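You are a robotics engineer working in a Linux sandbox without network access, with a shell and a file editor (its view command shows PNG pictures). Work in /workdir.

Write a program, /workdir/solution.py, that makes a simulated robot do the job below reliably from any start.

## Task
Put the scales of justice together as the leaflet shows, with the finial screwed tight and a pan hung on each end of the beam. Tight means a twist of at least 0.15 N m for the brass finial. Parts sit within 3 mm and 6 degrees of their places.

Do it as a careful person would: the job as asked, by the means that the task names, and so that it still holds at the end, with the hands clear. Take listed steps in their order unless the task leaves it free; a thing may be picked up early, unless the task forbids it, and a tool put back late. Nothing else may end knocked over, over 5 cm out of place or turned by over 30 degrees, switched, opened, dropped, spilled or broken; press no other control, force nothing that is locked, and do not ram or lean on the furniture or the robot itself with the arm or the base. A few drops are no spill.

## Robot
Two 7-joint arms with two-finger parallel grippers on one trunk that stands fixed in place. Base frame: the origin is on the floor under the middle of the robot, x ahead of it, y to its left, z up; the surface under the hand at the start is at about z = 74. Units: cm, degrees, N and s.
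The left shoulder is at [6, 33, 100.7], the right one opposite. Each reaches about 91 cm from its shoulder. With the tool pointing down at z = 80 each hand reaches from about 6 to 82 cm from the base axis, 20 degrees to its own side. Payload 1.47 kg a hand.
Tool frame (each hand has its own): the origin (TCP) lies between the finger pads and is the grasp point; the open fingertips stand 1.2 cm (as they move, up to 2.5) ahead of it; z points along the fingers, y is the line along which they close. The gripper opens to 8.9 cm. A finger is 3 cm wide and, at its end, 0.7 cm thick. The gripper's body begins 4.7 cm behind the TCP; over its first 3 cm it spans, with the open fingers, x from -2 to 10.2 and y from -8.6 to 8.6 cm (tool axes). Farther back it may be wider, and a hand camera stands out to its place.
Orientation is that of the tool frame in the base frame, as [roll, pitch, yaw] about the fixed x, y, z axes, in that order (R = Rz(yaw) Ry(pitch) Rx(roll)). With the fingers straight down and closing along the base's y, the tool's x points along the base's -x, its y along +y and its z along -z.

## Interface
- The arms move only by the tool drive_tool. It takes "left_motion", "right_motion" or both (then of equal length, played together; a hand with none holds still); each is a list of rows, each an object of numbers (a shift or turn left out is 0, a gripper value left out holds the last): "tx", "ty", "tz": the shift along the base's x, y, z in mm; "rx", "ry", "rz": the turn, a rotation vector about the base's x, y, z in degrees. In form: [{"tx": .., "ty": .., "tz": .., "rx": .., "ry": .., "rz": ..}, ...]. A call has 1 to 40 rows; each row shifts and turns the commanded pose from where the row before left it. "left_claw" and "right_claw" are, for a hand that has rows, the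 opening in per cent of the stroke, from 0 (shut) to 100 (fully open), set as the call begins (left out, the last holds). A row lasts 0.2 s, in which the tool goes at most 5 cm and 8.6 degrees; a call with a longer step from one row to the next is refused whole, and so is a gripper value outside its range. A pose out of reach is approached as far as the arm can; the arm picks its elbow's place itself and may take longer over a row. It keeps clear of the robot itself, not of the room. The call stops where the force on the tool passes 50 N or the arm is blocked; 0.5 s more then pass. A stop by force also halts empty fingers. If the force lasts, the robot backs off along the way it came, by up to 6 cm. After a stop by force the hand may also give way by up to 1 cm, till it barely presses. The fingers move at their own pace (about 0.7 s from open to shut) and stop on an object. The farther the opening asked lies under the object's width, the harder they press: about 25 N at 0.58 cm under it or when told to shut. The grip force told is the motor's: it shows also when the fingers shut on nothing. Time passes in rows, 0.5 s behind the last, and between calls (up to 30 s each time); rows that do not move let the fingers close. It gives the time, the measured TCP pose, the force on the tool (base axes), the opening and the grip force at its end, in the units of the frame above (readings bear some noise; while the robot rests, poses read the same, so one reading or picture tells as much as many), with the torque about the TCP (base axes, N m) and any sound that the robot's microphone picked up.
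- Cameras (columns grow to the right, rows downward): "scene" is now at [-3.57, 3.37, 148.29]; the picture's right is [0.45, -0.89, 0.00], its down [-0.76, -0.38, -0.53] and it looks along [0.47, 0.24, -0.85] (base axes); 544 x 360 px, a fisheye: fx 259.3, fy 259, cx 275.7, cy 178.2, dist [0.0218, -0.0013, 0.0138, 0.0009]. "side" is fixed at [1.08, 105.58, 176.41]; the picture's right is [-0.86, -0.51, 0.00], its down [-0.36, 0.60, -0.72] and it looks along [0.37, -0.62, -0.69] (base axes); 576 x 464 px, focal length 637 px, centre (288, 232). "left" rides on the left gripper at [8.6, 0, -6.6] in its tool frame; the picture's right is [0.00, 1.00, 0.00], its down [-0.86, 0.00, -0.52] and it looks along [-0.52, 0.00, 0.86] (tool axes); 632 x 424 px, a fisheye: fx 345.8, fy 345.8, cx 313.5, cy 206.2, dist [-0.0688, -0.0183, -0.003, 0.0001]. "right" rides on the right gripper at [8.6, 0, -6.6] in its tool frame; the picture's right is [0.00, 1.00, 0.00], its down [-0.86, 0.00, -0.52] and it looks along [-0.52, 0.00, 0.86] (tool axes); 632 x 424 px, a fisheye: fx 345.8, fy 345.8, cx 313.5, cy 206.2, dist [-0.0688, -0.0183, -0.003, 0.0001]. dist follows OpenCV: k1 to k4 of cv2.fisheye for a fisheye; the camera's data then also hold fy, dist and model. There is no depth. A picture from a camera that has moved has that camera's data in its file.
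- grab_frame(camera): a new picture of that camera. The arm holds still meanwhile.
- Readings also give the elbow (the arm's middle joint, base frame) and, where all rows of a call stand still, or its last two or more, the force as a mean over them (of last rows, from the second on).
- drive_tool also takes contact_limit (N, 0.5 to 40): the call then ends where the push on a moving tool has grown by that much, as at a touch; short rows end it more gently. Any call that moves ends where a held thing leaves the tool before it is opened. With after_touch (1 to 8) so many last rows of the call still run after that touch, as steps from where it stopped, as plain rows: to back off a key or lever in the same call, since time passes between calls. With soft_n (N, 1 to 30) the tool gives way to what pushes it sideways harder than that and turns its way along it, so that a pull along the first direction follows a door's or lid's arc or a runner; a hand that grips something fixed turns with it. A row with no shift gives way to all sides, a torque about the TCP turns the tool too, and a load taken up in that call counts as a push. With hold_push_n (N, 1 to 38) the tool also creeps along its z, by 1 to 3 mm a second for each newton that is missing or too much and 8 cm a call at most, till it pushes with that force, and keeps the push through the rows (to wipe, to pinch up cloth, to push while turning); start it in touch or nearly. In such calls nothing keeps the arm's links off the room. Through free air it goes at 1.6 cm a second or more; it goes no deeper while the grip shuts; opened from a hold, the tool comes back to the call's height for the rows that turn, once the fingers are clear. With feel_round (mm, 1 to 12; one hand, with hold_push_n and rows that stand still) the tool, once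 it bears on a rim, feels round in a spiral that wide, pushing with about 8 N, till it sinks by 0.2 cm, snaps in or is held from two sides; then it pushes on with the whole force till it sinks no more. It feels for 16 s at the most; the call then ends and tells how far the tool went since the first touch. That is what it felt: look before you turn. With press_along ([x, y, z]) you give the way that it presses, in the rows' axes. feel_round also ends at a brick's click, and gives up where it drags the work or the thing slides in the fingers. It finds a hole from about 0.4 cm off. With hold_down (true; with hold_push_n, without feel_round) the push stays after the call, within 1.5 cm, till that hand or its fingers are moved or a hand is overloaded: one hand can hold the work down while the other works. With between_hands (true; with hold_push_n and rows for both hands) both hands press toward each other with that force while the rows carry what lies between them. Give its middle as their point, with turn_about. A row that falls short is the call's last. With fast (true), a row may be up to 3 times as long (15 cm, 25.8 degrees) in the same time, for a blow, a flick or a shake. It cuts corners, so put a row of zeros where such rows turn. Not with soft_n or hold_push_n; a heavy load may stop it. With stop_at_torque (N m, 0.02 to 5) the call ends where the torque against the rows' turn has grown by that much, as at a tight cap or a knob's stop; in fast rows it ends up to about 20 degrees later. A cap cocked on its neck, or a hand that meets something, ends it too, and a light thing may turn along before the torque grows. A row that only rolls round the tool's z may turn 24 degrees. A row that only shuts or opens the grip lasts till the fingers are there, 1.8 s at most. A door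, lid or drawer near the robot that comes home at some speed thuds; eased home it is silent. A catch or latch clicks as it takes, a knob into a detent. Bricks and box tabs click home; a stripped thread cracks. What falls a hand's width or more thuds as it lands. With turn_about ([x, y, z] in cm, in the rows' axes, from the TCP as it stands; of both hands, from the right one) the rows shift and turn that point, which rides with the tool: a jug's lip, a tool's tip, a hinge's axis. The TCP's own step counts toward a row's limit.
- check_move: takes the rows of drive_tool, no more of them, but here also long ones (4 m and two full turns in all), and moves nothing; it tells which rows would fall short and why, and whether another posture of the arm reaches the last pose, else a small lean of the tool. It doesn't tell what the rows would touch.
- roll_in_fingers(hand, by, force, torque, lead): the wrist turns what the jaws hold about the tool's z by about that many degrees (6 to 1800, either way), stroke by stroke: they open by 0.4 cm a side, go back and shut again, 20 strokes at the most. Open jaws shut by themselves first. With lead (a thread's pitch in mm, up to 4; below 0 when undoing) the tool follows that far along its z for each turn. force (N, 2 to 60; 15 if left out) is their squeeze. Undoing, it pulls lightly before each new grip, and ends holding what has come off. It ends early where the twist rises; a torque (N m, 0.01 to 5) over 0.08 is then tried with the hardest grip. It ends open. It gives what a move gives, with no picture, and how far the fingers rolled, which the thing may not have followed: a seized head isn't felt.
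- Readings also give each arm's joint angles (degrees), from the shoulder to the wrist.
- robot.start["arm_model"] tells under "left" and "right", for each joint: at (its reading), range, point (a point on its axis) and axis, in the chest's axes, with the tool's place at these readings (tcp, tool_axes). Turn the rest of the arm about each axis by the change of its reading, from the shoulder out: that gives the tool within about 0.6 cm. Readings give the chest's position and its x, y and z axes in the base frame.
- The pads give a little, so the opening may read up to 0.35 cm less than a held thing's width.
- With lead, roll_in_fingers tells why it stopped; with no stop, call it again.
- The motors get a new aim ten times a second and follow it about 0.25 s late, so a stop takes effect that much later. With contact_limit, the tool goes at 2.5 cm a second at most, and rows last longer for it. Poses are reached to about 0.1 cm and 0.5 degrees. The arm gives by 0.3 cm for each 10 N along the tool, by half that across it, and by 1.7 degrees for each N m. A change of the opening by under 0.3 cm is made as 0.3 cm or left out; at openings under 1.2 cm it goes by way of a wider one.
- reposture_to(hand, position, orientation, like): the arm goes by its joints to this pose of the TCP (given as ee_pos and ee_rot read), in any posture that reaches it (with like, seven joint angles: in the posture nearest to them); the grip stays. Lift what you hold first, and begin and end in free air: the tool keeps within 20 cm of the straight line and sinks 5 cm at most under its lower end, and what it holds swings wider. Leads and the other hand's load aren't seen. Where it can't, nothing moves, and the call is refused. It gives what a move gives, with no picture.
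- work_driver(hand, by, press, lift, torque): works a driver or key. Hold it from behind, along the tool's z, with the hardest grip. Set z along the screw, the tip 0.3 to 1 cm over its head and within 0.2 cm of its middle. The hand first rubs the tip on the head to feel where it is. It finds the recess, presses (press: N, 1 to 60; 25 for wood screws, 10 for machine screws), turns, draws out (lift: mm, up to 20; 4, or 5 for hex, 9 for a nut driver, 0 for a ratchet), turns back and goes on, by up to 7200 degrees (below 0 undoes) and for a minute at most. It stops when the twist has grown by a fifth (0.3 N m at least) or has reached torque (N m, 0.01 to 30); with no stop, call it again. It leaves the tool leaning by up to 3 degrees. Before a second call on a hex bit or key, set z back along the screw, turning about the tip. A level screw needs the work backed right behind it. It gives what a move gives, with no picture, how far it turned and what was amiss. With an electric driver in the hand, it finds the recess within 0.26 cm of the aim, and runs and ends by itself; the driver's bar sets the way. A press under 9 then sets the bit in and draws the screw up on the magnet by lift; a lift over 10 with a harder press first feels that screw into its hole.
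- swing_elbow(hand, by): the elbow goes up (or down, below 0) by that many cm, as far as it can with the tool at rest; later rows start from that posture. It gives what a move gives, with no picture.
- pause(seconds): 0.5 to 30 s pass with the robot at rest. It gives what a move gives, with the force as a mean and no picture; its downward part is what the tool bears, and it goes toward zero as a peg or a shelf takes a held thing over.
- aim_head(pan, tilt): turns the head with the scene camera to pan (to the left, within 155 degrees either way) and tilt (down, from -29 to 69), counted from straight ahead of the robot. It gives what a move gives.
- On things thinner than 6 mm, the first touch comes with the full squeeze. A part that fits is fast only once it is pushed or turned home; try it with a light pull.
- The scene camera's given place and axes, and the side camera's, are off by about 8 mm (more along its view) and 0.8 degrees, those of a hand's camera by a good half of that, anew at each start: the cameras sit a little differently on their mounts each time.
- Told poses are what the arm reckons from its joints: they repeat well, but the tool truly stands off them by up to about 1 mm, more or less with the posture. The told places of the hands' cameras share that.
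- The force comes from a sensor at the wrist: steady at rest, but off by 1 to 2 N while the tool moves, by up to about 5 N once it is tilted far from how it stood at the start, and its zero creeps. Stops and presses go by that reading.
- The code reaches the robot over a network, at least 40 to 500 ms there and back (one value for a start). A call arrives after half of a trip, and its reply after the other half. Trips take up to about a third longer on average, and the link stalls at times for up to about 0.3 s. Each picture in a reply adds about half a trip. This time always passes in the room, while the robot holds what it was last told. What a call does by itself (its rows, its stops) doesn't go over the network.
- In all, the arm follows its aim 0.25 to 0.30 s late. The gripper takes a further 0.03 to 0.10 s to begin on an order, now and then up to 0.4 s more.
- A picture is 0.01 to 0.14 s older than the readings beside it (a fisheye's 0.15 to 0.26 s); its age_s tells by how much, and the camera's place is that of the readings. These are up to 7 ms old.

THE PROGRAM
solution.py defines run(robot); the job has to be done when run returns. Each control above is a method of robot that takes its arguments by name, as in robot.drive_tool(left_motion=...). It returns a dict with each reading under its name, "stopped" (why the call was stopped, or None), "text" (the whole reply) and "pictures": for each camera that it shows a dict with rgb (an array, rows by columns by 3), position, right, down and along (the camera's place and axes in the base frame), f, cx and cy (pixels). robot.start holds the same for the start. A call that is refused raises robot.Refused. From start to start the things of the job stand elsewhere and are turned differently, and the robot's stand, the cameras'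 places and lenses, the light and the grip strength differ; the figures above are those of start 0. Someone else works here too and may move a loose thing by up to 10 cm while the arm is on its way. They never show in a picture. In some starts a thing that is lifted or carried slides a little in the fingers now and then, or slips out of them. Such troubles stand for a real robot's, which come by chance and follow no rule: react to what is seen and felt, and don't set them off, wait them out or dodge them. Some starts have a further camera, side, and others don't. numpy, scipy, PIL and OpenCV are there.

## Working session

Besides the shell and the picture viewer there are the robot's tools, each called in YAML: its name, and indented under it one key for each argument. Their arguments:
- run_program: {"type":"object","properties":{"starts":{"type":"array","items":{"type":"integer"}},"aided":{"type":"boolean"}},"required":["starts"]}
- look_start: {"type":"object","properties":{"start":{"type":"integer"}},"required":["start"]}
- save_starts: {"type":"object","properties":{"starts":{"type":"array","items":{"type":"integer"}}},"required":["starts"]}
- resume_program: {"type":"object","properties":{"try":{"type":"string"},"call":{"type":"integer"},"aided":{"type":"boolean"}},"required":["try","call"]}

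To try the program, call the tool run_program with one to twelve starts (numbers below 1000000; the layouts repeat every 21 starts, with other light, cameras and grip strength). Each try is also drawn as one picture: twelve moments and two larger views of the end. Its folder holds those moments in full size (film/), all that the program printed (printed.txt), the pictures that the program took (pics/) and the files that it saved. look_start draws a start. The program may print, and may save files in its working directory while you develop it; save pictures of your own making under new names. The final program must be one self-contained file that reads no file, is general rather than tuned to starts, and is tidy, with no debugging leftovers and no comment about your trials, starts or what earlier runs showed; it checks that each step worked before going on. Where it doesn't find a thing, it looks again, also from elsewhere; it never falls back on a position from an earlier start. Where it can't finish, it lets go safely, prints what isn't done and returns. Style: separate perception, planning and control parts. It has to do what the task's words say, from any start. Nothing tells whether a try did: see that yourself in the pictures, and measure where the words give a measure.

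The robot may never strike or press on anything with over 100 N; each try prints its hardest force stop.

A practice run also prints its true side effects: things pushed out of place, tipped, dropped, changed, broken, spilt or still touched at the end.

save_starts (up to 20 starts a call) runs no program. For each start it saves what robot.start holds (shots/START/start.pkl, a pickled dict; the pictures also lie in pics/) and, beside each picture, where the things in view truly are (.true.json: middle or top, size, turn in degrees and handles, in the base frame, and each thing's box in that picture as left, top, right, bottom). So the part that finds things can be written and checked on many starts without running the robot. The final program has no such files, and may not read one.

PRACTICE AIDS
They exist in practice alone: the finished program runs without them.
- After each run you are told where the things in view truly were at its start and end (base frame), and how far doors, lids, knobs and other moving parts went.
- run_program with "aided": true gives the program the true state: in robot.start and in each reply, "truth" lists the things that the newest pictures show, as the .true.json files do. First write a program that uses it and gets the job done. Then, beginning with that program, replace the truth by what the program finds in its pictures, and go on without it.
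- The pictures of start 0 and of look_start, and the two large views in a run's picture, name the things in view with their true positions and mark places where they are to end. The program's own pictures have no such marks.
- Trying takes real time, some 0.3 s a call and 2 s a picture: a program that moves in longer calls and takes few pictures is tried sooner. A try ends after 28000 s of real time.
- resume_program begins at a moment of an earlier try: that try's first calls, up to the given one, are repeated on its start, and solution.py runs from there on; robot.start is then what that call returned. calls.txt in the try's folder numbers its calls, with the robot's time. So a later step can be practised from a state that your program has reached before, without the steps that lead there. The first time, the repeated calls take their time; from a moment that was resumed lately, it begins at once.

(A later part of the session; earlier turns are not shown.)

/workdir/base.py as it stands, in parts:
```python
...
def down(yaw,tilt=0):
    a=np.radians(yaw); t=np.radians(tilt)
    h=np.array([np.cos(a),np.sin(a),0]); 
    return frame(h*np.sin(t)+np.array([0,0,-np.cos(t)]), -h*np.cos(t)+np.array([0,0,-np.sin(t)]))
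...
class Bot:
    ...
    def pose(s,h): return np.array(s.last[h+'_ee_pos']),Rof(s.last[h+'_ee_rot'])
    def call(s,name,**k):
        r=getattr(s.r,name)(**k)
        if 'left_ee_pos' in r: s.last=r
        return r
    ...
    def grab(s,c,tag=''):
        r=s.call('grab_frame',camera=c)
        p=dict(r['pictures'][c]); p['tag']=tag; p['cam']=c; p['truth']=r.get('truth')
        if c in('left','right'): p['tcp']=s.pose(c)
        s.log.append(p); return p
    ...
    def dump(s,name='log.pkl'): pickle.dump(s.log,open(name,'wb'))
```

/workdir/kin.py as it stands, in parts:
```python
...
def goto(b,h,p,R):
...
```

```bash
cd /workdir; cat > xlib.py <<'E'
def things(b,cam):
    p=b.grab(cam); t=p['truth']
    return t['things'] if isinstance(t,dict) else t
def find(b,cam,name,near=None):
    L=[t for t in things(b,cam) if name in t['name']]
    if near is not None: L.sort(key=lambda t:np.hypot(t['centre'][0]-near[0],t['centre'][1]-near[1]))
    t=L[0] if L else None
    if t: print('  truth',t['name'],t['centre'],t['yaw'],t['tilt'])
    return t
def st(b,h,tag=''):
    r=b.last
    print(tag,'t',r['time_s'],'p',r[h+'_ee_pos'],r[h+'_ee_rot'],'F',r[h+'_contact_force'],'T',r[h+'_wrist_torque'],'w',r[h+'_grip_width'],r[h+'_gripper_force'],'stop',r['stopped'])
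def drive(b,h,rows,claw=None,**k):
    if claw is not None: k[h+'_claw']=claw
    return b.call('drive_tool',**{h+'_motion':rows},**k)
def mv(b,h,p,R=None,claw=None,step=4.0,turn=8.0,**k):
    if R is None: R=b.pose(h)[1]
    rows=b.rows(h,p,R,step,turn)
    for i in range(0,len(rows),40): r=drive(b,h,rows[i:i+40],claw,**k)
    p1,R1=b.pose(h)
    return np.round(p1-p,2),round(np.degrees(Rot.from_matrix(R1@R.T).magnitude()),2)
def snap(b,cam,tag):
    p=b.grab(cam,tag); p['w']={h:b.last[h+'_grip_width'] for h in('left','right')}; p['tools']={h:b.pose(h) for h in('left','right')}
    return p
E
cat > exp3.py <<'E'
def run(robot):
    b=Bot(robot); h='left'
    mv(b,'right',[40,-35,108],down(-20))
    mv(b,h,[45,30,108]); goto(b,h,[56,17,100],down(-20))
    c=find(b,h,'column')['centre']
    print(mv(b,h,[c[0],c[1],92],down(-20),claw=70)); snap(b,h,'col')
    print(mv(b,h,[c[0],c[1],85.5],down(-20))); print(mv(b,h,[c[0],c[1],85.5],down(-20)))
    r=drive(b,h,[{}],0); print(r['text']); 
    mv(b,h,[c[0],c[1],103.5],down(-20)); b.call('pause',seconds=1); print(b.last['text'])
    P=find(b,h,'plinth'); find(b,h,'column'); p=np.array(P['centre'][:2]); a=np.radians(P['yaw']); u=np.array([np.cos(a),np.sin(a)]); v=np.array([-u[1],u[0]])
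    for du,dv in [(0,0),(.1,0),(.2,0),(.3,0),(-.1,0),(-.2,0),(-.3,0),(0,.1),(0,.2),(0,.3),(0,-.1),(0,-.2),(0,-.3)]:
        q=p+du*u+dv*v
        mv(b,h,[*q,104],down(-20)); e=mv(b,h,[*q,102.5],down(-20)); e=mv(b,h,[*q,102.5],down(-20))
        snap(b,h,'over')
        e2=mv(b,h,[*q,98],down(-20),step=0.3,contact_limit=5)
        print((du,dv),e,e2); st(b,h); find(b,h,'column')
        p1,_=b.pose(h); mv(b,h,[p1[0],p1[1],103])
    find(b,h,'plinth')
    b.dump()
E
cat base.py kin.py xlib.py exp3.py > solution.py
```

```text
(no output)
```

run_program:
  starts: [9]
  aided: true

```text
start 9: the program ran to its end; ended at 134 s after 105 calls; force stops 0; side effects: none; picture: runs/005_start9/film.png
truly, at the start (base frame, cm): marble plinth middle [56.6, 5.9, 82.2], turned -1.0 degrees; reeded column middle [55.9, 17.3, 79.5], turned 136.0 degrees; balance beam middle [69.5, -7.7, 75.2], turned -81.0 degrees; hanging pan middle [48.5, 30.1, 78.3], turned 147.0 degrees; hanging pan middle [58.3, -15.9, 78.3], turned 143.0 degrees; brass finial middle [39.8, 24.6, 75.2], turned 14.0 degrees
truly, at the end (base frame, cm): marble plinth middle [56.6, 6.0, 82.2], turned -1.0 degrees; reeded column middle [52.0, -5.2, 75.7], turned 144.0 degrees; balance beam middle [69.5, -7.7, 75.2], turned -81.0 degrees; hanging pan middle [48.5, 30.1, 78.3], turned 147.0 degrees; hanging pan middle [58.3, -15.9, 78.3], turned 143.0 degrees; brass finial middle [39.8, 24.6, 75.2], turned 14.0 degrees; leaflet middle [91.9, 1.1, 87.3], turned -82.0 degrees
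mn [52.0, -5.2, 75.7] 144.0 92
(-0.1, 0) (array([0.05, 0.05, 0.04]), np.float64(0.14)) (array([0.02, 0.02, 0.  ]), np.float64(0.64))
 t 60.5 p [56.52, 5.92, 98.0] [179.6, -0.5, 160.0] F [-0.2, 0.0, 0.1] T [-0.01, -0.02, 0.0] w 0.0 22.7 stop None
  truth reeded column [52.0, -5.2, 75.7] 144.0 92
(-0.2, 0) (array([ 0.02, -0.  ,  0.04]), np.float64(0.28)) (array([0.02, 0.05, 0.05]), np.float64(0.33))
 t 69.7 p [56.42, 5.95, 98.05] [-179.9, -0.3, 160.1] F [0.3, 0.1, 0.2] T [-0.03, 0.05, 0.01] w 0.0 22.6 stop None
  truth reeded column [52.0, -5.2, 75.7] 144.0 92
(-0.3, 0) (array([ 0.04, -0.06,  0.01]), np.float64(0.52)) (array([ 0.02,  0.  , -0.04]), np.float64(0.22))
 t 78.7 p [56.32, 5.91, 97.96] [180.0, 0.2, 160.1] F [0.2, -0.1, 0.4] T [0.0, 0.03, 0.0] w 0.0 23.1 stop None
  truth reeded column [52.0, -5.2, 75.7] 144.0 92
(0, 0.1) (array([ 0.11,  0.04, -0.05]), np.float64(0.47)) (array([-0.08,  0.09, -0.08]), np.float64(0.44))
 t 87.5 p [56.52, 6.09, 97.92] [-179.9, 0.3, 159.7] F [0.2, -0.3, 0.5] T [0.04, 0.03, 0.0] w 0.0 22.3 stop None
  truth reeded column [52.0, -5.2, 75.7] 144.0 92
(0, 0.2) (array([ 0.01, -0.02, -0.1 ]), np.float64(0.54)) (array([ 0.01, -0.05,  0.09]), np.float64(0.35))
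 t 96.4 p [56.61, 6.05, 98.09] [-179.8, -0.2, 160.2] F [-0.2, 0.3, 0.3] T [-0.06, -0.03, 0.01] w 0.0 22.4 stop None
  truth reeded column [52.0, -5.2, 75.7] 144.0 92
(0, 0.3) (array([ 0.01, -0.06, -0.01]), np.float64(0.37)) (array([ 0.03, -0.05, -0.01]), np.float64(0.35))
 t 105.1 p [56.64, 6.15, 97.99] [-179.8, -0.2, 160.2] F [-0.2, 0.0, 0.3] T [0.0, -0.03, 0.0] w 0.0 22.8 stop None
  truth reeded column [52.0, -5.2, 75.7] 144.0 92
(0, -0.1) (array([-0.03, -0.03, -0.06]), np.float64(0.47)) (array([ 0.  ,  0.01, -0.02]), np.float64(0.3))
 t 114.2 p [56.6, 5.81, 97.98] [-179.9, 0.2, 160.2] F [0.2, 0.1, 0.3] T [-0.02, 0.02, 0.0] w 0.0 22.0 stop None
  truth reeded column [52.0, -5.2, 75.7] 144.0 92
(0, -0.2) (array([ 0.06, -0.01, -0.03]), np.float64(0.37)) (array([-0.02,  0.02, -0.06]), np.float64(0.49))
 t 123.0 p [56.58, 5.72, 97.94] [-179.8, 0.2, 159.6] F [0.3, 0.0, 0.3] T [-0.01, 0.05, 0.01] w 0.0 22.7 stop None
  truth reeded column [52.0, -5.2, 75.7] 144.0 92
(0, -0.3) (array([0.08, 0.01, 0.08]), np.float64(0.33)) (array([ 0.11,  0.07, -0.17]), np.float64(0.3))
 t 132.2 p [56.7, 5.67, 97.83] [-179.8, 0.2, 160.1] F [0.3, 0.3, 0.2] T [-0.06, 0.05, 0.0] w 0.0 23.2 stop None
  truth reeded column [52.0, -5.2, 75.7] 144.0 92
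  truth marble plinth [56.6, 6.0, 82.2] -1.0 0
```

```bash
cd /workdir; head -c 5000 runs/005_start9/printed.txt
```

```text
goto left [ 56  17 100] err [ 0.02  0.02 -0.01] 0.28 None [ 132.  -37.  -94.   98.  -38.   81. -156.] [132.5, -38.6, -93.5, 97.3, -38.9, 82.3, -155.5] 5.9
  truth reeded column [55.9, 17.3, 79.5] 136.0 0
(array([-0.01, -0.02,  0.02]), np.float64(0.4))
(array([-0.11, -0.03,  0.01]), np.float64(0.14))
(array([0.17, 0.05, 0.02]), np.float64(0.14))
time_s: 11.9
left_ee_pos: [56.03, 17.32, 85.52]
left_ee_rot: [179.9, 0.1, 160.1]
left_contact_force: [0.0, 0.3, -0.2]
left_mean force: [0.1, -0.1, 0.13]
left_wrist_torque: [-0.04, 0.02, 0.0]
left_grip_width: 3.04
left_gripper_force: 27.9
left_joint angles: [135.4, -46.3, -105.3, 110.1, -50.2, 65.3, -149.6]
left_elbow: [25.3, 44.91, 119.9]
right_ee_pos: [39.98, -35.02, 108.01]
right_ee_rot: [179.9, 0.1, 160.1]
right_contact_force: [0.1, -0.5, 0.1]
right_mean force: [0.01, -0.46, 0.24]
right_wrist_torque: [0.07, 0.02, 0.01]
right_grip_width: 8.89
right_gripper_force: 0.0
right_joint angles: [64.1, -44.9, -44.4, 121.9, -29.7, 93.0, -132.5]
right_elbow: [1.41, -50.81, 124.11]
left joints allow a turn about the tool's z of: [30.0, -350.0]
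chest position: [-0.02, 0.02, 100.7]
chest axes: [[1.0, 0.0, 0.0], [0.0, 1.0, 0.0], [0.0, 0.0, 1.0]]
head pan, tilt: [-7.3, 64.7]
time_s: 15.5
left_ee_pos: [55.81, 17.29, 103.49]
left_ee_rot: [-180.0, 0.1, 160.1]
left_contact_force: [0.2, 0.1, -3.7]
left_mean force: [0.18, 0.04, -3.78]
left_wrist_torque: [-0.02, 0.03, 0.0]
left_grip_width: 3.04
left_gripper_force: 28.4
left_joint angles: [132.0, -36.8, -91.3, 93.4, -37.0, 86.4, -156.9]
left_elbow: [21.7, 42.6, 124.12]
right_ee_pos: [39.98, -35.02, 108.0]
right_ee_rot: [179.9, 0.1, 160.1]
right_contact_force: [0.1, 0.0, 0.2]
right_mean force: [0.12, -0.06, 0.27]
right_wrist_torque: [0.0, 0.02, 0.01]
right_grip_width: 8.89
right_gripper_force: 0.1
right_joint angles: [64.1, -45.0, -44.4, 121.9, -29.7, 93.0, -132.5]
right_elbow: [1.41, -50.81, 124.11]
chest position: [-0.01, 0.02, 100.7]
chest axes: [[1.0, 0.0, -0.0001], [0.0, 1.0, 0.0], [0.0001, 0.0, 1.0]]
head pan, tilt: [-7.3, 64.7]
  truth marble plinth [56.6, 5.9, 82.2] -1.0 0
  truth reeded column [55.7, 17.3, 97.5] 137.0 0
(0, 0) (array([ 0.02,  0.01, -0.01]), np.float64(0.22)) (array([-0.01,  0.  ,  0.  ]), np.float64(0.3))
 t 23.8 p [56.59, 5.9, 98.0] [-180.0, 0.3, 160.0] F [0.2, 0.0, 0.0] T [-0.01, 0.02, 0.0] w 0.0 22.8 stop None
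  truth reeded column [52.0, -5.2, 75.7] 144.0 92
(0.1, 0) (array([0.  , 0.07, 0.01]), np.float64(0.2)) (array([-0.01,  0.03, -0.05]), np.float64(0.5))
 t 32.9 p [56.69, 5.93, 97.95] [179.7, -0.4, 160.0] F [-0.1, 0.2, 0.0] T [-0.03, 0.01, 0.0] w 0.0 22.9 stop None
  truth reeded column [52.0, -5.2, 75.7] 144.0 92
(0.2, 0) (array([0.08, 0.09, 0.01]), np.float64(0.17)) (array([-0.1, -0.1,  0. ]), np.float64(0.14))
 t 42.3 p [56.7, 5.8, 98.0] [179.9, 0.1, 160.0] F [0.2, 0.0, 0.0] T [-0.01, 0.02, 0.0] w 0.0 22.8 stop None
  truth reeded column [52.0, -5.2, 75.7] 144.0 92
(0.3, 0) (array([-0.01, -0.02,  0.  ]), np.float64(0.41)) (array([-0.01,  0.02,  0.03]), np.float64(0.41))
 t 51.3 p [56.89, 5.91, 98.03] [179.9, 0.0, 159.6] F [0.0, -0.2, 0.3] T [0.03, 0.0, 0.01] w 0.0 23.1 stop None
  truth reeded column [52.0, -5.2, 75.7] 144.0 92
(-0.1, 0) (array([0.05, 0.05, 0.04]), np.float64(0.14)) (array([0.02, 0.02, 0.  ]), np.float64(0.64))
 t 60.5 p [56.52, 5.92, 98.0] [179.6, -0.5, 160.0] F [-0.2, 0.0, 0.1] T [-0.01, -0.02, 0.0] w 0.0 22.7 stop None
  truth reeded column [52.0, -5.2, 75.7] 144.0 92
(-0.2, 0) (array([ 0.02, -0.  ,  0.04]), np.float64(0.28)) (array([0.02, 0.05, 0.05]), np.float64(0.33))
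 t 69.7 p [56.42, 5.95, 98.05] [-179.9, -0.3, 160.1] F [0.3, 0.1, 0.2] T [-0.03, 0.05, 0.01] w 0.0 22.6 stop None
  truth reeded column [52.0, -5.2, 75.7] 144.0 92
(-0.3, 0) (array([ 0.04, -0.06,  0.01]), np.float64(0.52)) (array([ 0.02,  0.  , -0.04]), np.float64(0.22))
 t 78.7 p [56.32, 5.91, 97.96] [180.0, 0.2, 160.1] F [0.2, -0.1, 0.4] T [0.0, 0.03, 0.0] w 0.0 23.1 stop None
  truth reeded column [52.0, -5.2, 75.7] 144.0 92
(0, 0.1) (array([ 0.11,  0.04, -0.05]), np.float64(0.47)) (array([-0.08,  0.09, -0.08]), np.float64(0.44))
 t 87.5 p [56.52, 6.09, 97.92] [-179.9, 0.3, 159.7] F [0.2, -0.3, 0.5] T [0.04, 0.03, 0.0] w 0.0 22.3 stop None
  truth reeded column [52.0, -5.2, 75.7] 144.0 92
(0, 0.2) (array([ 0.01, -0.02, -0.1 ]), np.float64(0.54)) (array([ 0.01, -0.05,  0.09]), np.float64(0.35))
 t 96.4 p [56.61, 6.05, 98.09] [-179.8, -0.2, 160.2] F [-0.2, 0.3, 0.3] T [-0.06, -0.03, 0.01] w 0.0 22.4 stop None
  truth reeded column [52.0, -5.2, 75.7] 144.0 92
(0, 0.3) (array([ 0.01, -0.06, -0.01]), np.float64(0.37)) (array([ 0.03, -0.05, -0.01]), np.float64(0.35))
 t 105.1 p [56.64, 6.15, 97.99] [-179.8, -0.2, 160.2] F [-0.2, 0.0, 0.3] T [0.0, -0.03, 0.0] w 0.0 22.8 stop None
  truth reeded column [52.0, -5.2, 75.7] 144.0 92
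(0, -0.1) (array([-0.03, -0.03, -0.06]), np.float64(0.47)) (array([ 0.  ,  0.01, -0.02]), np.float64(0.3))
 t 114.2 p [56.6, 5.81, 97.98] [-179.9, 0.2, 160.2] F [0.2, 0.1, 0.3] T [-0.02, 0.02, 0.
```

View /workdir/runs/005_start9/film.png

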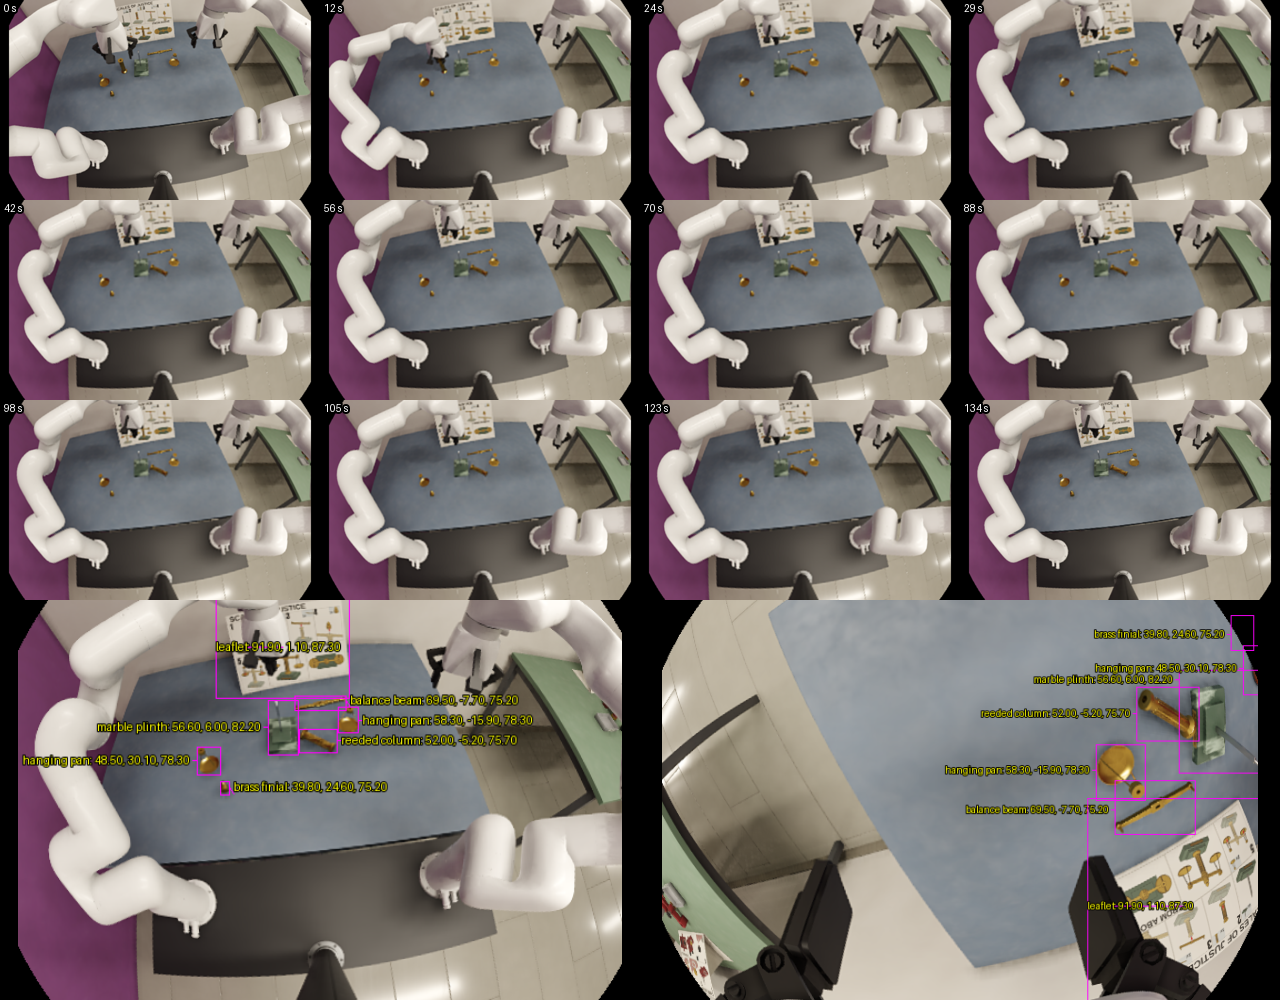

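```bash
cd /workdir; head -c 3000 runs/005_start9/calls.txt; ls runs/005_start9 runs/005_start9/pics | head -40
```

```text
1 1.4 s drive_tool
2 3.3 s drive_tool
3 5.9 s reposture_to
4 6.1 s grab_frame
5 7.5 s drive_tool
6 7.7 s grab_frame
7 9.0 s drive_tool
8 10.0 s drive_tool
9 11.9 s drive_tool
10 13.8 s drive_tool
11 15.5 s pause
12 15.8 s grab_frame
13 16.2 s grab_frame
14 17.8 s drive_tool
15 18.6 s drive_tool
16 19.6 s drive_tool
17 19.8 s grab_frame
18 23.8 s drive_tool
19 24.0 s grab_frame
20 25.3 s drive_tool
21 26.4 s drive_tool
22 27.5 s drive_tool
23 28.5 s drive_tool
24 28.8 s grab_frame
25 32.9 s drive_tool
26 33.2 s grab_frame
27 34.5 s drive_tool
28 35.5 s drive_tool
29 36.6 s drive_tool
30 37.8 s drive_tool
31 38.1 s grab_frame
32 42.3 s drive_tool
33 42.6 s grab_frame
34 43.9 s drive_tool
35 45.0 s drive_tool
36 46.0 s drive_tool
37 47.0 s drive_tool
38 47.2 s grab_frame
39 51.3 s drive_tool
40 51.7 s grab_frame
41 53.2 s drive_tool
42 54.2 s drive_tool
43 55.2 s drive_tool
44 56.2 s drive_tool
45 56.4 s grab_frame
46 60.5 s drive_tool
47 60.8 s grab_frame
48 62.2 s drive_tool
49 63.2 s drive_tool
50 64.2 s drive_tool
51 65.2 s drive_tool
52 65.5 s grab_frame
53 69.7 s drive_tool
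54 69.9 s grab_frame
55 71.2 s drive_tool
56 72.2 s drive_tool
57 73.4 s drive_tool
58 74.4 s drive_tool
59 74.6 s grab_frame
60 78.7 s drive_tool
61 79.0 s grab_frame
62 80.3 s drive_tool
63 81.3 s drive_tool
64 82.3 s drive_tool
65 83.3 s drive_tool
66 83.6 s grab_frame
67 87.5 s drive_tool
68 87.8 s grab_frame
69 89.3 s drive_tool
70 90.3 s drive_tool
71 91.3 s drive_tool
72 92.2 s drive_tool
73 92.5 s grab_frame
74 96.4 s drive_tool
75 96.7 s grab_frame
76 98.0 s drive_tool
77 99.0 s drive_tool
78 100.0 s drive_tool
79 101.0 s drive_tool
80 101.2 s grab_frame
81 105.1 s drive_tool
82 105.4 s grab_frame
83 106.7 s drive_tool
84 107.7 s drive_tool
85 109.0 s drive_tool
86 110.0 s drive_tool
87 110.3 s grab_frame
88 114.2 s drive_tool
89 114.4 s grab_frame
90 115.8 s drive_tool
91 116.8 s drive_tool
92 117.8 s drive_tool
93 118.8 s drive_tool
94 119.1 s grab_frame
95 123.0 s drive_tool
96 123.3 s grab_frame
97 124.7 s drive_tool
98 125.7 s drive_tool
99 126.7 s drive_tool
100 127.7 s drive_tool
101 128.0 s grab_frame
102 132.2 s drive_tool
103 132.4 s grab_frame
104 133.7 s drive_tool
105 134.0 s grab_frame
runs/005_start9:
calls.txt
film
film.png
log.pkl
pics
printed.txt
solution.py

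runs/005_start9/pics:
000_left.json
000_left.png
000_right.json
000_right.png
000_scene.json
000_scene.png
000_side.json
000_side.png
005_left.json
005_left.png
007_left.json
007_left.png
014_left.json
014_left.png
015_left.json
015_left.png
020_left.json
020_left.png
023_left.json
023_left.png
028_left.json
028_left.png
031_left.json
031_left.png
037_left.json
037_left.png
040_left.json
040_left.png
045_left.json
045_left.png
```

```bash
cd /workdir; cat > exp3.py <<'E'
def run(robot):
    b=Bot(robot); h='left'
    st(b,h)
    e=mv(b,h,[56.6,5.9,104],down(-20)); print(e); print(b.last['text'][:700]); print(list(b.last))
    b.call('pause',seconds=1); print(b.last['text'][:400])
    snap(b,h,'x')
E
cat base.py kin.py xlib.py exp3.py > solution.py
```

```text
(no output)
```

resume_program:
  try: "005_start9"
  call: 13
  aided: true

```text
start 9: the program ran to its end; ended at 20 s after 3 calls; force stops 0; side effects: none; picture: runs/006_start9/film.png
truly, at the start (base frame, cm): marble plinth middle [56.6, 5.9, 82.2], turned -1.0 degrees; reeded column middle [55.9, 17.3, 79.5], turned 136.0 degrees; balance beam middle [69.5, -7.7, 75.2], turned -81.0 degrees; hanging pan middle [48.5, 30.1, 78.3], turned 147.0 degrees; hanging pan middle [58.3, -15.9, 78.3], turned 143.0 degrees; brass finial middle [39.8, 24.6, 75.2], turned 14.0 degrees
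truly, at the end (base frame, cm): marble plinth middle [56.6, 5.9, 82.2], turned -1.0 degrees; reeded column middle [56.6, 5.8, 82.5], turned 109.0 degrees; balance beam middle [69.5, -7.7, 75.2], turned -81.0 degrees; hanging pan middle [48.5, 30.1, 78.3], turned 147.0 degrees; hanging pan middle [58.3, -15.9, 78.3], turned 143.0 degrees; brass finial middle [39.8, 24.6, 75.2], turned 14.0 degrees; leaflet middle [91.9, 1.1, 87.3], turned -82.0 degrees
 t 16.2 p [55.8, 17.3, 103.47] [180.0, 0.1, 160.1] F [0.2, 0.1, -3.8] T [-0.01, 0.02, -0.01] w 3.04 27.5 stop None
(array([0.16, 0.04, 0.22]), np.float64(0.22))
time_s: 17.8
left_ee_pos: [56.76, 5.94, 104.22]
left_ee_rot: [-179.9, 0.0, 160.2]
left_contact_force: [0.6, 0.4, 0.4]
left_wrist_torque: [-0.07, 0.05, -0.01]
left_grip_width: 2.44
left_gripper_force: 2.6
left_joint angles: [159.4, -41.4, -102.6, 76.8, -40.2, 91.7, -148.5]
left_elbow: [26.81, 35.31, 121.89]
right_ee_pos: [39.96, -35.01, 108.0]
right_ee_rot: [179.9, 0.1, 160.1]
right_contact_force: [0.2, 0.0, 0.2]
right_wrist_torque: [0.0, 0.04, 0.0]
right_grip_width: 8.89
right_gripper_force: 0.0
right_joint angles: [64.1, -45.0, -44.4, 122.0, -29.7, 93.0, -132.5]
right_elbow: [1.39, -50.8, 124.1]
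left joints allow a turn about the tool's z of: [30.0, -330.0]
chest position: [-0.01, 0.03, 100
['stopped', 'text', 'time_s', 'left_ee_pos', 'left_ee_rot', 'left_contact_force', 'left_wrist_torque', 'left_grip_width', 'left_gripper_force', 'left_joint angles', 'left_elbow', 'right_ee_pos', 'right_ee_rot', 'right_contact_force', 'right_wrist_torque', 'right_grip_width', 'right_gripper_force', 'right_joint angles', 'right_elbow', "left joints allow a turn about the tool's z of", 'chest position', 'chest axes', 'head pan, tilt', 'truth', 'pictures']
time_s: 19.5
left_ee_pos: [56.63, 5.95, 104.05]
left_ee_rot: [-179.9, -0.1, 160.0]
left_contact_force: [0.2, -0.1, -0.2]
left_mean force: [0.21, -0.11, 0.05]
left_wrist_torque: [0.0, 0.02, 0.0]
left_grip_width: 0.0
left_gripper_force: 20.6
left_joint angles: [159.2, -41.5, -102.5, 77.1, -40.2, 91.6, -148.6]
left_elbow: [26.8, 35.4, 121.9]
right_ee_pos: [39.95, -34.99, 108.01]
right_ee_rot: [179.9,
```

```bash
cd /workdir; cat > exp3.py <<'E'
def run(robot):
    b=Bot(robot); h='left'
    mv(b,'right',[40,-35,108],down(-20))
    mv(b,h,[45,40,108]); R=down(-40); goto(b,h,[56,44,100],R)
    c=find(b,h,'column')['centre']
    print(mv(b,h,[c[0],c[1],92],R,claw=70)); c=find(b,h,'column')['centre']
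    print(mv(b,h,[c[0],c[1],88.5],R)); print(mv(b,h,[c[0],c[1],85.5],R,step=1))
    r=drive(b,h,[{}],0); st(b,h)
    mv(b,h,[c[0],c[1],103.5],R); b.call('pause',seconds=1); st(b,h)
    mv(b,h,[64,14,104],R); st(b,h)
    P=find(b,h,'plinth'); find(b,h,'column'); p=np.array(P['centre'][:2]); a=np.radians(P['yaw']); u=np.array([np.cos(a),np.sin(a)]); v=np.array([-u[1],u[0]])
    for du,dv in [(0,0),(.1,0),(.2,0),(.3,0),(-.1,0),(-.2,0),(-.3,0),(0,.1),(0,.2),(0,.3),(0,-.1),(0,-.2),(0,-.3)]:
        q=p+du*u+dv*v
        if b.last[h+'_grip_width']<1: break
        mv(b,h,[*q,104],R); e=mv(b,h,[*q,102.5],R,step=.5)
        snap(b,h,'over')
        e2=mv(b,h,[*q,98],R,step=0.3,contact_limit=5)
        print((du,dv),e[0],e2[0]); st(b,h); find(b,h,'column')
        p1,_=b.pose(h); mv(b,h,[p1[0],p1[1],103],step=1)
    find(b,h,'plinth')
    b.dump()
E
cat base.py kin.py xlib.py exp3.py > solution.py
```

```text
(no output)
```

run_program:
  starts: [20]
  aided: true

```text
start 20: the program ran to its end; ended at 123 s after 93 calls; force stops 0; side effects: sj column is still touched; picture: runs/007_start20/film.png
truly, at the start (base frame, cm): marble plinth middle [64.3, 14.3, 82.2], turned 17.0 degrees; reeded column middle [56.4, 43.5, 79.5], turned 65.0 degrees; balance beam middle [45.4, 7.7, 75.2], turned -178.0 degrees; hanging pan middle [65.3, 33.3, 78.3], turned -74.0 degrees; hanging pan middle [70.1, -15.0, 78.3], turned -60.0 degrees; brass finial middle [63.9, 43.3, 75.2], turned -55.0 degrees
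truly, at the end (base frame, cm): marble plinth middle [64.3, 14.3, 82.2], turned 17.0 degrees; reeded column middle [64.5, 14.0, 97.0], turned 72.0 degrees; balance beam middle [45.4, 7.7, 75.2], turned -178.0 degrees; hanging pan middle [65.3, 33.3, 78.3], turned -74.0 degrees; hanging pan middle [70.1, -15.0, 78.3], turned -60.0 degrees; brass finial middle [63.9, 43.3, 75.2], turned -55.0 degrees; leaflet middle [99.0, 10.7, 87.3], turned -88.0 degrees

 t 68.8 p [64.12, 14.26, 100.52] [180.0, -0.2, 139.9] F [0.4, 0.1, -2.4] T [-0.01, -0.06, 0.0] w 3.0 27.8 stop stopped in row 10 (left hand): the force on the tool changed by as much as was asked; the commanded pose now lies on the row's line, as far along as the tool got
  truth reeded column [64.1, 14.3, 94.4] 73.0 1
(-0.3, 0) [ 0.13  0.08 -0.03] [ 0.05 -0.09  2.52]
 t 75.8 p [64.06, 14.12, 100.52] [-180.0, 0.1, 139.9] F [-0.3, -0.6, -2.8] T [0.01, -0.1, -0.01] w 3.0 27.8 stop stopped in row 10 (left hand): the force on the tool changed by as much as was asked; the commanded pose now lies on the row's line, as far along as the tool got
  truth reeded column [64.0, 14.1, 94.4] 73.0 1
(0, 0.1) [-0.02 -0.02 -0.01] [-0.02  0.03 -0.06]
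 t 83.8 p [64.25, 14.43, 97.94] [-179.8, -0.2, 140.3] F [-0.3, 0.1, -4.2] T [-0.01, -0.05, -0.01] w 3.0 27.4 stop None
  truth reeded column [64.2, 14.4, 91.9] 73.0 0
(0, 0.2) [ 0.02 -0.06  0.03] [-0.   -0.04  0.09]
 t 92.7 p [64.24, 14.45, 98.09] [180.0, 0.0, 140.3] F [-0.5, 0.2, -3.8] T [-0.11, 0.01, -0.01] w 3.0 27.8 stop None
  truth reeded column [64.2, 14.4, 92.0] 73.0 0
(0, 0.3) [0.09 0.01 0.03] [-0.13  0.03  0.05]
 t 101.2 p [64.08, 14.62, 98.05] [-180.0, 0.0, 139.8] F [-0.1, 0.0, -3.8] T [-0.01, -0.01, 0.0] w 3.0 27.7 stop None
  truth reeded column [64.2, 14.5, 91.9] 72.0 1
(0, -0.1) [-0.05 -0.1   0.05] [ 0.   -0.04  2.51]
 t 108.8 p [64.33, 14.16, 100.51] [-180.0, 0.0, 140.3] F [0.3, 0.1, -3.2] T [-0.02, -0.03, -0.01] w 3.0 27.8 stop stopped in row 10 (left hand): the force on the tool changed by as much as was asked; the commanded pose now lies on the row's line, as far along as the tool got
  truth reeded column [64.4, 14.1, 94.4] 73.0 1
(0, -0.2) [ 0.05  0.06 -0.01] [ 0.02 -0.04  2.49]
 t 115.8 p [64.38, 14.07, 100.49] [180.0, 0.0, 139.8] F [-0.2, -0.1, -2.8] T [-0.04, -0.04, 0.0] w 3.0 27.7 stop stopped in row 10 (left hand): the force on the tool changed by as much as was asked; the commanded pose now lies on the row's line, as far along as the tool got
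  truth reeded column [64.4, 14.0, 94.4] 72.0 1
(0, -0.3) [ 0.05 -0.01  0.08] [ 0.04 -0.    3.87]
 t 121.7 p [64.43, 14.01, 101.87] [179.8, 0.0, 139.9] F [0.2, 0.0, -4.2] T [0.01, 0.03, -0.01] w 3.0 27.4 stop stopped in row 5 (left hand): the force on the tool changed by as much as was asked; the commanded pose now lies on the row's line, as far along as the tool got
  truth reeded column [64.4, 14.0, 95.8] 72.0 0
  truth marble plinth [64.3, 14.3, 82.2] 17.0 0
```

```bash
cd /workdir; cut -c1-170 runs/007_start20/printed.txt | sed 's/stopped in row.*//'
```

```text
goto left [ 56  44 100] err [0. 0. 0.] 0.25 None [ 106.  -17. -110.  103.  -17.   72.  140.] [104.8, -17.9, -109.0, 102.5, -17.7, 72.3, 140.3] 11.0
  truth reeded column [56.4, 43.5, 79.5] 65.0 0
(array([-0.06, -0.09, -0.03]), np.float64(0.44))
  truth reeded column [56.4, 43.5, 79.5] 65.0 0
(array([0.01, 0.  , 0.01]), np.float64(0.28))
(array([ 0.01,  0.02, -0.01]), np.float64(0.28))
 t 16.9 p [56.44, 43.53, 85.53] [179.7, 0.0, 140.3] F [-0.3, -0.3, -0.2] T [0.03, -0.08, 0.0] w 3.15 27.8 stop None
 t 20.5 p [56.34, 43.53, 103.46] [180.0, 0.0, 139.9] F [0.0, 0.2, -4.0] T [-0.02, 0.01, 0.0] w 3.04 27.9 stop None
 t 23.6 p [64.07, 14.11, 104.07] [180.0, -0.1, 139.9] F [-0.2, -0.2, -3.8] T [0.0, -0.03, 0.0] w 3.04 27.9 stop None
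  truth marble plinth [64.3, 14.3, 82.2] 17.0 0
  truth reeded column [64.1, 14.1, 98.0] 73.0 0
(0, 0) [-0.02  0.04 -0.05] [-0.02  0.04 -0.08]
 t 31.4 p [64.28, 14.34, 97.92] [-179.7, 0.3, 140.0] F [-0.1, 0.4, -4.9] T [-0.04, 0.0, -0.02] w 3.04 28.1 stop None
  truth reeded column [64.3, 14.3, 91.8] 73.0 0
(0.1, 0) [-0.03 -0.1   0.06] [-0.03  0.08 -0.14]
 t 40.1 p [64.37, 14.41, 97.86] [-179.7, -0.2, 139.9] F [-0.9, -1.1, -4.2] T [-0.14, 0.1, 0.0] w 3.04 27.7 stop None
  truth reeded column [64.3, 14.4, 91.8] 73.0 0
(0.2, 0) [-0.07 -0.04  0.07] [ 0.03 -0.02  2.41]
 t 47.7 p [64.52, 14.34, 100.41] [-179.9, -0.2, 139.9] F [-0.3, -0.1, -3.8] T [0.01, 0.01, 0.0] w 3.04 27.7 stop 
  truth reeded column [64.5, 14.3, 94.4] 73.0 1
(0.3, 0) [ 0.    0.02 -0.08] [-0.04 -0.01  2.49]
 t 54.9 p [64.55, 14.38, 100.49] [-180.0, 0.0, 139.9] F [0.2, -0.2, -2.4] T [-0.03, -0.05, -0.01] w 3.04 27.7 stop 
  truth reeded column [64.5, 14.4, 94.4] 73.0 1
(-0.1, 0) [-0.04 -0.01  0.05] [-0.06 -0.01  2.51]
 t 61.9 p [64.14, 14.26, 100.51] [-179.9, -0.1, 139.9] F [0.0, -0.4, -2.9] T [0.0, 0.0, -0.01] w 3.0 27.8 stop 
  truth reeded column [64.1, 14.3, 94.4] 73.0 1
(-0.2, 0) [0.02 0.01 0.01] [0.01 0.02 2.52]
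 t 68.8 p [64.12, 14.26, 100.52] [180.0, -0.2, 139.9] F [0.4, 0.1, -2.4] T [-0.01, -0.06, 0.0] w 3.0 27.8 stop 
  truth reeded column [64.1, 14.3, 94.4] 73.0 1
(-0.3, 0) [ 0.13  0.08 -0.03] [ 0.05 -0.09  2.52]
 t 75.8 p [64.06, 14.12, 100.52] [-180.0, 0.1, 139.9] F [-0.3, -0.6, -2.8] T [0.01, -0.1, -0.01] w 3.0 27.8 stop 
  truth reeded column [64.0, 14.1, 94.4] 73.0 1
(0, 0.1) [-0.02 -0.02 -0.01] [-0.02  0.03 -0.06]
 t 83.8 p [64.25, 14.43, 97.94] [-179.8, -0.2, 140.3] F [-0.3, 0.1, -4.2] T [-0.01, -0.05, -0.01] w 3.0 27.4 stop None
  truth reeded column [64.2, 14.4, 91.9] 73.0 0
(0, 0.2) [ 0.02 -0.06  0.03] [-0.   -0.04  0.09]
 t 92.7 p [64.24, 14.45, 98.09] [180.0, 0.0, 140.3] F [-0.5, 0.2, -3.8] T [-0.11, 0.01, -0.01] w 3.0 27.8 stop None
  truth reeded column [64.2, 14.4, 92.0] 73.0 0
(0, 0.3) [0.09 0.01 0.03] [-0.13  0.03  0.05]
 t 101.2 p [64.08, 14.62, 98.05] [-180.0, 0.0, 139.8] F [-0.1, 0.0, -3.8] T [-0.01, -0.01, 0.0] w 3.0 27.7 stop None
  truth reeded column [64.2, 14.5, 91.9] 72.0 1
(0, -0.1) [-0.05 -0.1   0.05] [ 0.   -0.04  2.51]
 t 108.8 p [64.33, 14.16, 100.51] [-180.0, 0.0, 140.3] F [0.3, 0.1, -3.2] T [-0.02, -0.03, -0.01] w 3.0 27.8 stop 
  truth reeded column [64.4, 14.1, 94.4] 73.0 1
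(0, -0.2) [ 0.05  0.06 -0.01] [ 0.02 -0.04  2.49]
 t 115.8 p [64.38, 14.07, 100.49] [180.0, 0.0, 139.8] F [-0.2, -0.1, -2.8] T [-0.04, -0.04, 0.0] w 3.0 27.7 stop 
  truth reeded column [64.4, 14.0, 94.4] 72.0 1
(0, -0.3) [ 0.05 -0.01  0.08] [ 0.04 -0.    3.87]
 t 121.7 p [64.43, 14.01, 101.87] [179.8, 0.0, 139.9] F [0.2, 0.0, -4.2] T [0.01, 0.03, -0.01] w 3.0 27.4 stop 
  truth reeded column [64.4, 14.0, 95.8] 72.0 0
  truth marble plinth [64.3, 14.3, 82.2] 17.0 0
```

```bash
cd /workdir; head -20 runs/007_start20/calls.txt; cat >> xlib.py <<'E'
def tail(b):
    t=b.last['text'].split('\n'); keys=[k for k in b.last]
    print('   >>',' | '.join(l for l in t if l.split(':')[0] not in keys))
def axes(P):
    a=np.radians(P['yaw']); u=np.array([np.cos(a),np.sin(a)]); return np.array(P['centre'][:2]),u,np.array([-u[1],u[0]])
E
cat > exp3.py <<'E'
def run(robot):
    b=Bot(robot); h='left'; R=down(-40)
    P=find(b,h,'plinth'); p,u,v=axes(P)
    for du,dv in [(.3,0),(0,-.35)]:
        q=p+du*u+dv*v
        mv(b,h,[*q,104],R); e=mv(b,h,[*q,102.5],R,step=.5)
        e2=mv(b,h,[*q,98],R,step=0.3,contact_limit=3); st(b,h); tail(b)
        drive(b,h,[{}],hold_push_n=6,feel_round=5); st(b,h); tail(b); find(b,h,'column')
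        if dv==0: p1,_=b.pose(h); mv(b,h,[p1[0],p1[1],103],step=1)
    p1,_=b.pose(h); mv(b,h,[p1[0],p1[1],87],step=1,contact_limit=8); st(b,h); tail(b)
    drive(b,h,[{}],60); st(b,h); find(b,h,'column'); mv(b,h,[p1[0],p1[1],100]); find(b,h,'column'); find(b,h,'plinth')
    # beam
    R=down(0); goto(b,h,[45.4,7.7,100],R); B=find(b,h,'beam'); c,_,_=axes(B); R=down(B['yaw']+180)
    mv(b,h,[*c,80],R,claw=50); B=find(b,h,'beam'); print(mv(b,h,[*c,76.65],R,step=1)); st(b,h)
    drive(b,h,[{}],0); st(b,h); snap(b,h,'beam')
    mv(b,h,[*c,95],R); b.call('pause',seconds=1); st(b,h); find(b,h,'beam')
    R=down(P['yaw']); mv(b,h,[*p,95],R); st(b,h); find(b,h,'beam')
    for du,dv,dy in [(0,0,0),(.1,0,0),(.2,0,0),(-.1,0,0),(-.2,0,0),(0,.1,0),(0,.2,0),(0,-.1,0),(0,-.2,0),(0,0,3),(0,0,-3),(0,0,6)]:
        q=p+du*u+dv*v; R=down(P['yaw']+dy)
        if b.last[h+'_grip_width']<1: break
        mv(b,h,[*q,95],R); e=mv(b,h,[*q,93.6],R,step=.5)
        snap(b,h,'beamover')
        e2=mv(b,h,[*q,90],R,step=0.3,contact_limit=4)
        print((du,dv,dy),e[0],e2[0]); st(b,h); find(b,h,'beam')
        p1,_=b.pose(h); mv(b,h,[p1[0],p1[1],94],step=1)
    find(b,h,'plinth')
    b.dump()
E
cat base.py kin.py xlib.py exp3.py > solution.py
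```

```text
1 1.9 s drive_tool
2 3.9 s drive_tool
3 11.0 s reposture_to
4 11.2 s grab_frame
5 12.6 s drive_tool
6 12.8 s grab_frame
7 13.9 s drive_tool
8 15.6 s drive_tool
9 16.9 s drive_tool
10 18.8 s drive_tool
11 20.5 s pause
12 23.6 s drive_tool
13 23.8 s grab_frame
14 24.1 s grab_frame
15 25.9 s drive_tool
16 27.4 s drive_tool
17 27.6 s grab_frame
18 31.4 s drive_tool
19 31.6 s grab_frame
20 33.7 s drive_tool
```

resume_program:
  try: "007_start20"
  call: 14
  aided: true

```text
start 20: the program ran to its end; ended at 146 s after 103 calls; force stops 0; side effects: sj beam is still touched; picture: runs/008_start20/film.png
truly, at the start (base frame, cm): marble plinth middle [64.3, 14.3, 82.2], turned 17.0 degrees; reeded column middle [56.4, 43.5, 79.5], turned 65.0 degrees; balance beam middle [45.4, 7.7, 75.2], turned -178.0 degrees; hanging pan middle [65.3, 33.3, 78.3], turned -74.0 degrees; hanging pan middle [70.1, -15.0, 78.3], turned -60.0 degrees; brass finial middle [63.9, 43.3, 75.2], turned -55.0 degrees
truly, at the end (base frame, cm): marble plinth middle [64.3, 14.3, 82.2], turned 17.0 degrees; reeded column middle [64.2, 14.4, 82.5], turned 71.0 degrees; balance beam middle [63.0, 13.5, 92.5], turned -168.0 degrees; hanging pan middle [65.3, 33.3, 78.3], turned -74.0 degrees; hanging pan middle [70.1, -15.0, 78.3], turned -60.0 degrees; brass finial middle [63.9, 43.3, 75.2], turned -55.0 degrees; leaflet middle [99.0, 10.7, 87.3], turned -88.0 degrees
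-0.01] w 1.99 27.9 stop stopped in row 7 (left hand): the force on the tool changed by as much as was asked; the commanded pose now lies on the row's line, as far along as the tool got
  truth balance beam [62.4, 13.2, 91.6] -167.0 1
(-0.2, 0, 0) [-1.89 -1.3   0.29] [-1.73 -1.28  3.19]
 t 109.1 p [62.38, 12.96, 93.19] [178.8, -0.6, -167.6] F [0.1, 0.3, -1.7] T [-0.04, 0.01, -0.02] w 1.99 28.1 stop None
  truth balance beam [62.4, 13.1, 91.8] -168.0 1
(0, 0.1, 0) [-1.65 -0.96  0.32] [-1.65 -1.02  3.58]
 t 113.8 p [62.62, 13.38, 93.58] [179.3, -0.2, -167.1] F [-0.3, 0.0, -1.6] T [-0.01, -0.04, 0.0] w 1.99 28.4 stop None
  truth balance beam [62.7, 13.4, 92.1] -167.0 1
(0, 0.2, 0) [-1.49 -0.94  0.42] [-1.47 -1.    3.63]
 t 118.3 p [62.77, 13.49, 93.63] [179.2, -0.2, -167.2] F [0.0, 0.4, -1.8] T [-0.05, -0.01, 0.0] w 1.99 28.8 stop None
  truth balance beam [62.8, 13.6, 92.2] -167.0 1
(0, -0.1, 0) [-1.58 -0.61  0.42] [-1.49 -0.71  3.68]
 t 122.8 p [62.84, 13.49, 93.68] [179.3, -0.2, -167.2] F [-0.2, 0.4, -1.8] T [-0.06, -0.03, -0.01] w 1.99 28.1 stop None
  truth balance beam [62.9, 13.6, 92.2] -167.0 1
(0, -0.2, 0) [-1.52 -0.58  0.35] [-1.49 -0.73  3.55]
 t 127.3 p [62.87, 13.38, 93.55] [179.3, -0.2, -167.6] F [-0.4, 0.2, -1.9] T [-0.03, -0.06, -0.01] w 1.99 28.3 stop None
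  truth balance beam [62.9, 13.5, 92.1] -168.0 1
(0, 0, 3) [-1.41 -0.92  0.42] [-1.57 -1.2   3.1 ]
 t 132.9 p [62.73, 13.1, 93.1] [179.2, -0.2, -167.6] F [0.1, 0.1, 0.2] T [-0.02, -0.01, -0.01] w 1.99 28.4 stop stopped in row 8 (left hand): the force on the tool changed by as much as was asked; the commanded pose now lies on the row's line, as far along as the tool got
  truth balance beam [62.8, 13.2, 91.6] -168.0 1
(0, 0, -3) [-1.43 -1.15  0.23] [-1.06 -0.8   3.09]
 t 138.3 p [63.24, 13.5, 93.09] [179.2, -0.2, -167.6] F [0.8, 0.0, -0.5] T [0.0, 0.03, 0.0] w 1.99 28.0 stop stopped in row 6 (left hand): the force on the tool changed by as much as was asked; the commanded pose now lies on the row's line, as far along as the tool got
  truth balance beam [63.3, 13.6, 91.6] -168.0 1
(0, 0, 6) [-1.24 -0.95  0.28] [-1.32 -0.93  3.1 ]
 t 144.1 p [62.98, 13.37, 93.1] [179.2, -0.3, -167.7] F [0.3, 0.1, 0.1] T [0.01, -0.01, 0.0] w 1.99 27.9 stop stopped in row 9 (left hand): the force on the tool changed by as much as was asked; the commanded pose now lies on the row's line, as far along as the tool got
  truth balance beam [63.0, 13.4, 91.6] -168.0 1
  truth marble plinth [64.3, 14.3, 82.2] 17.0 0
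```

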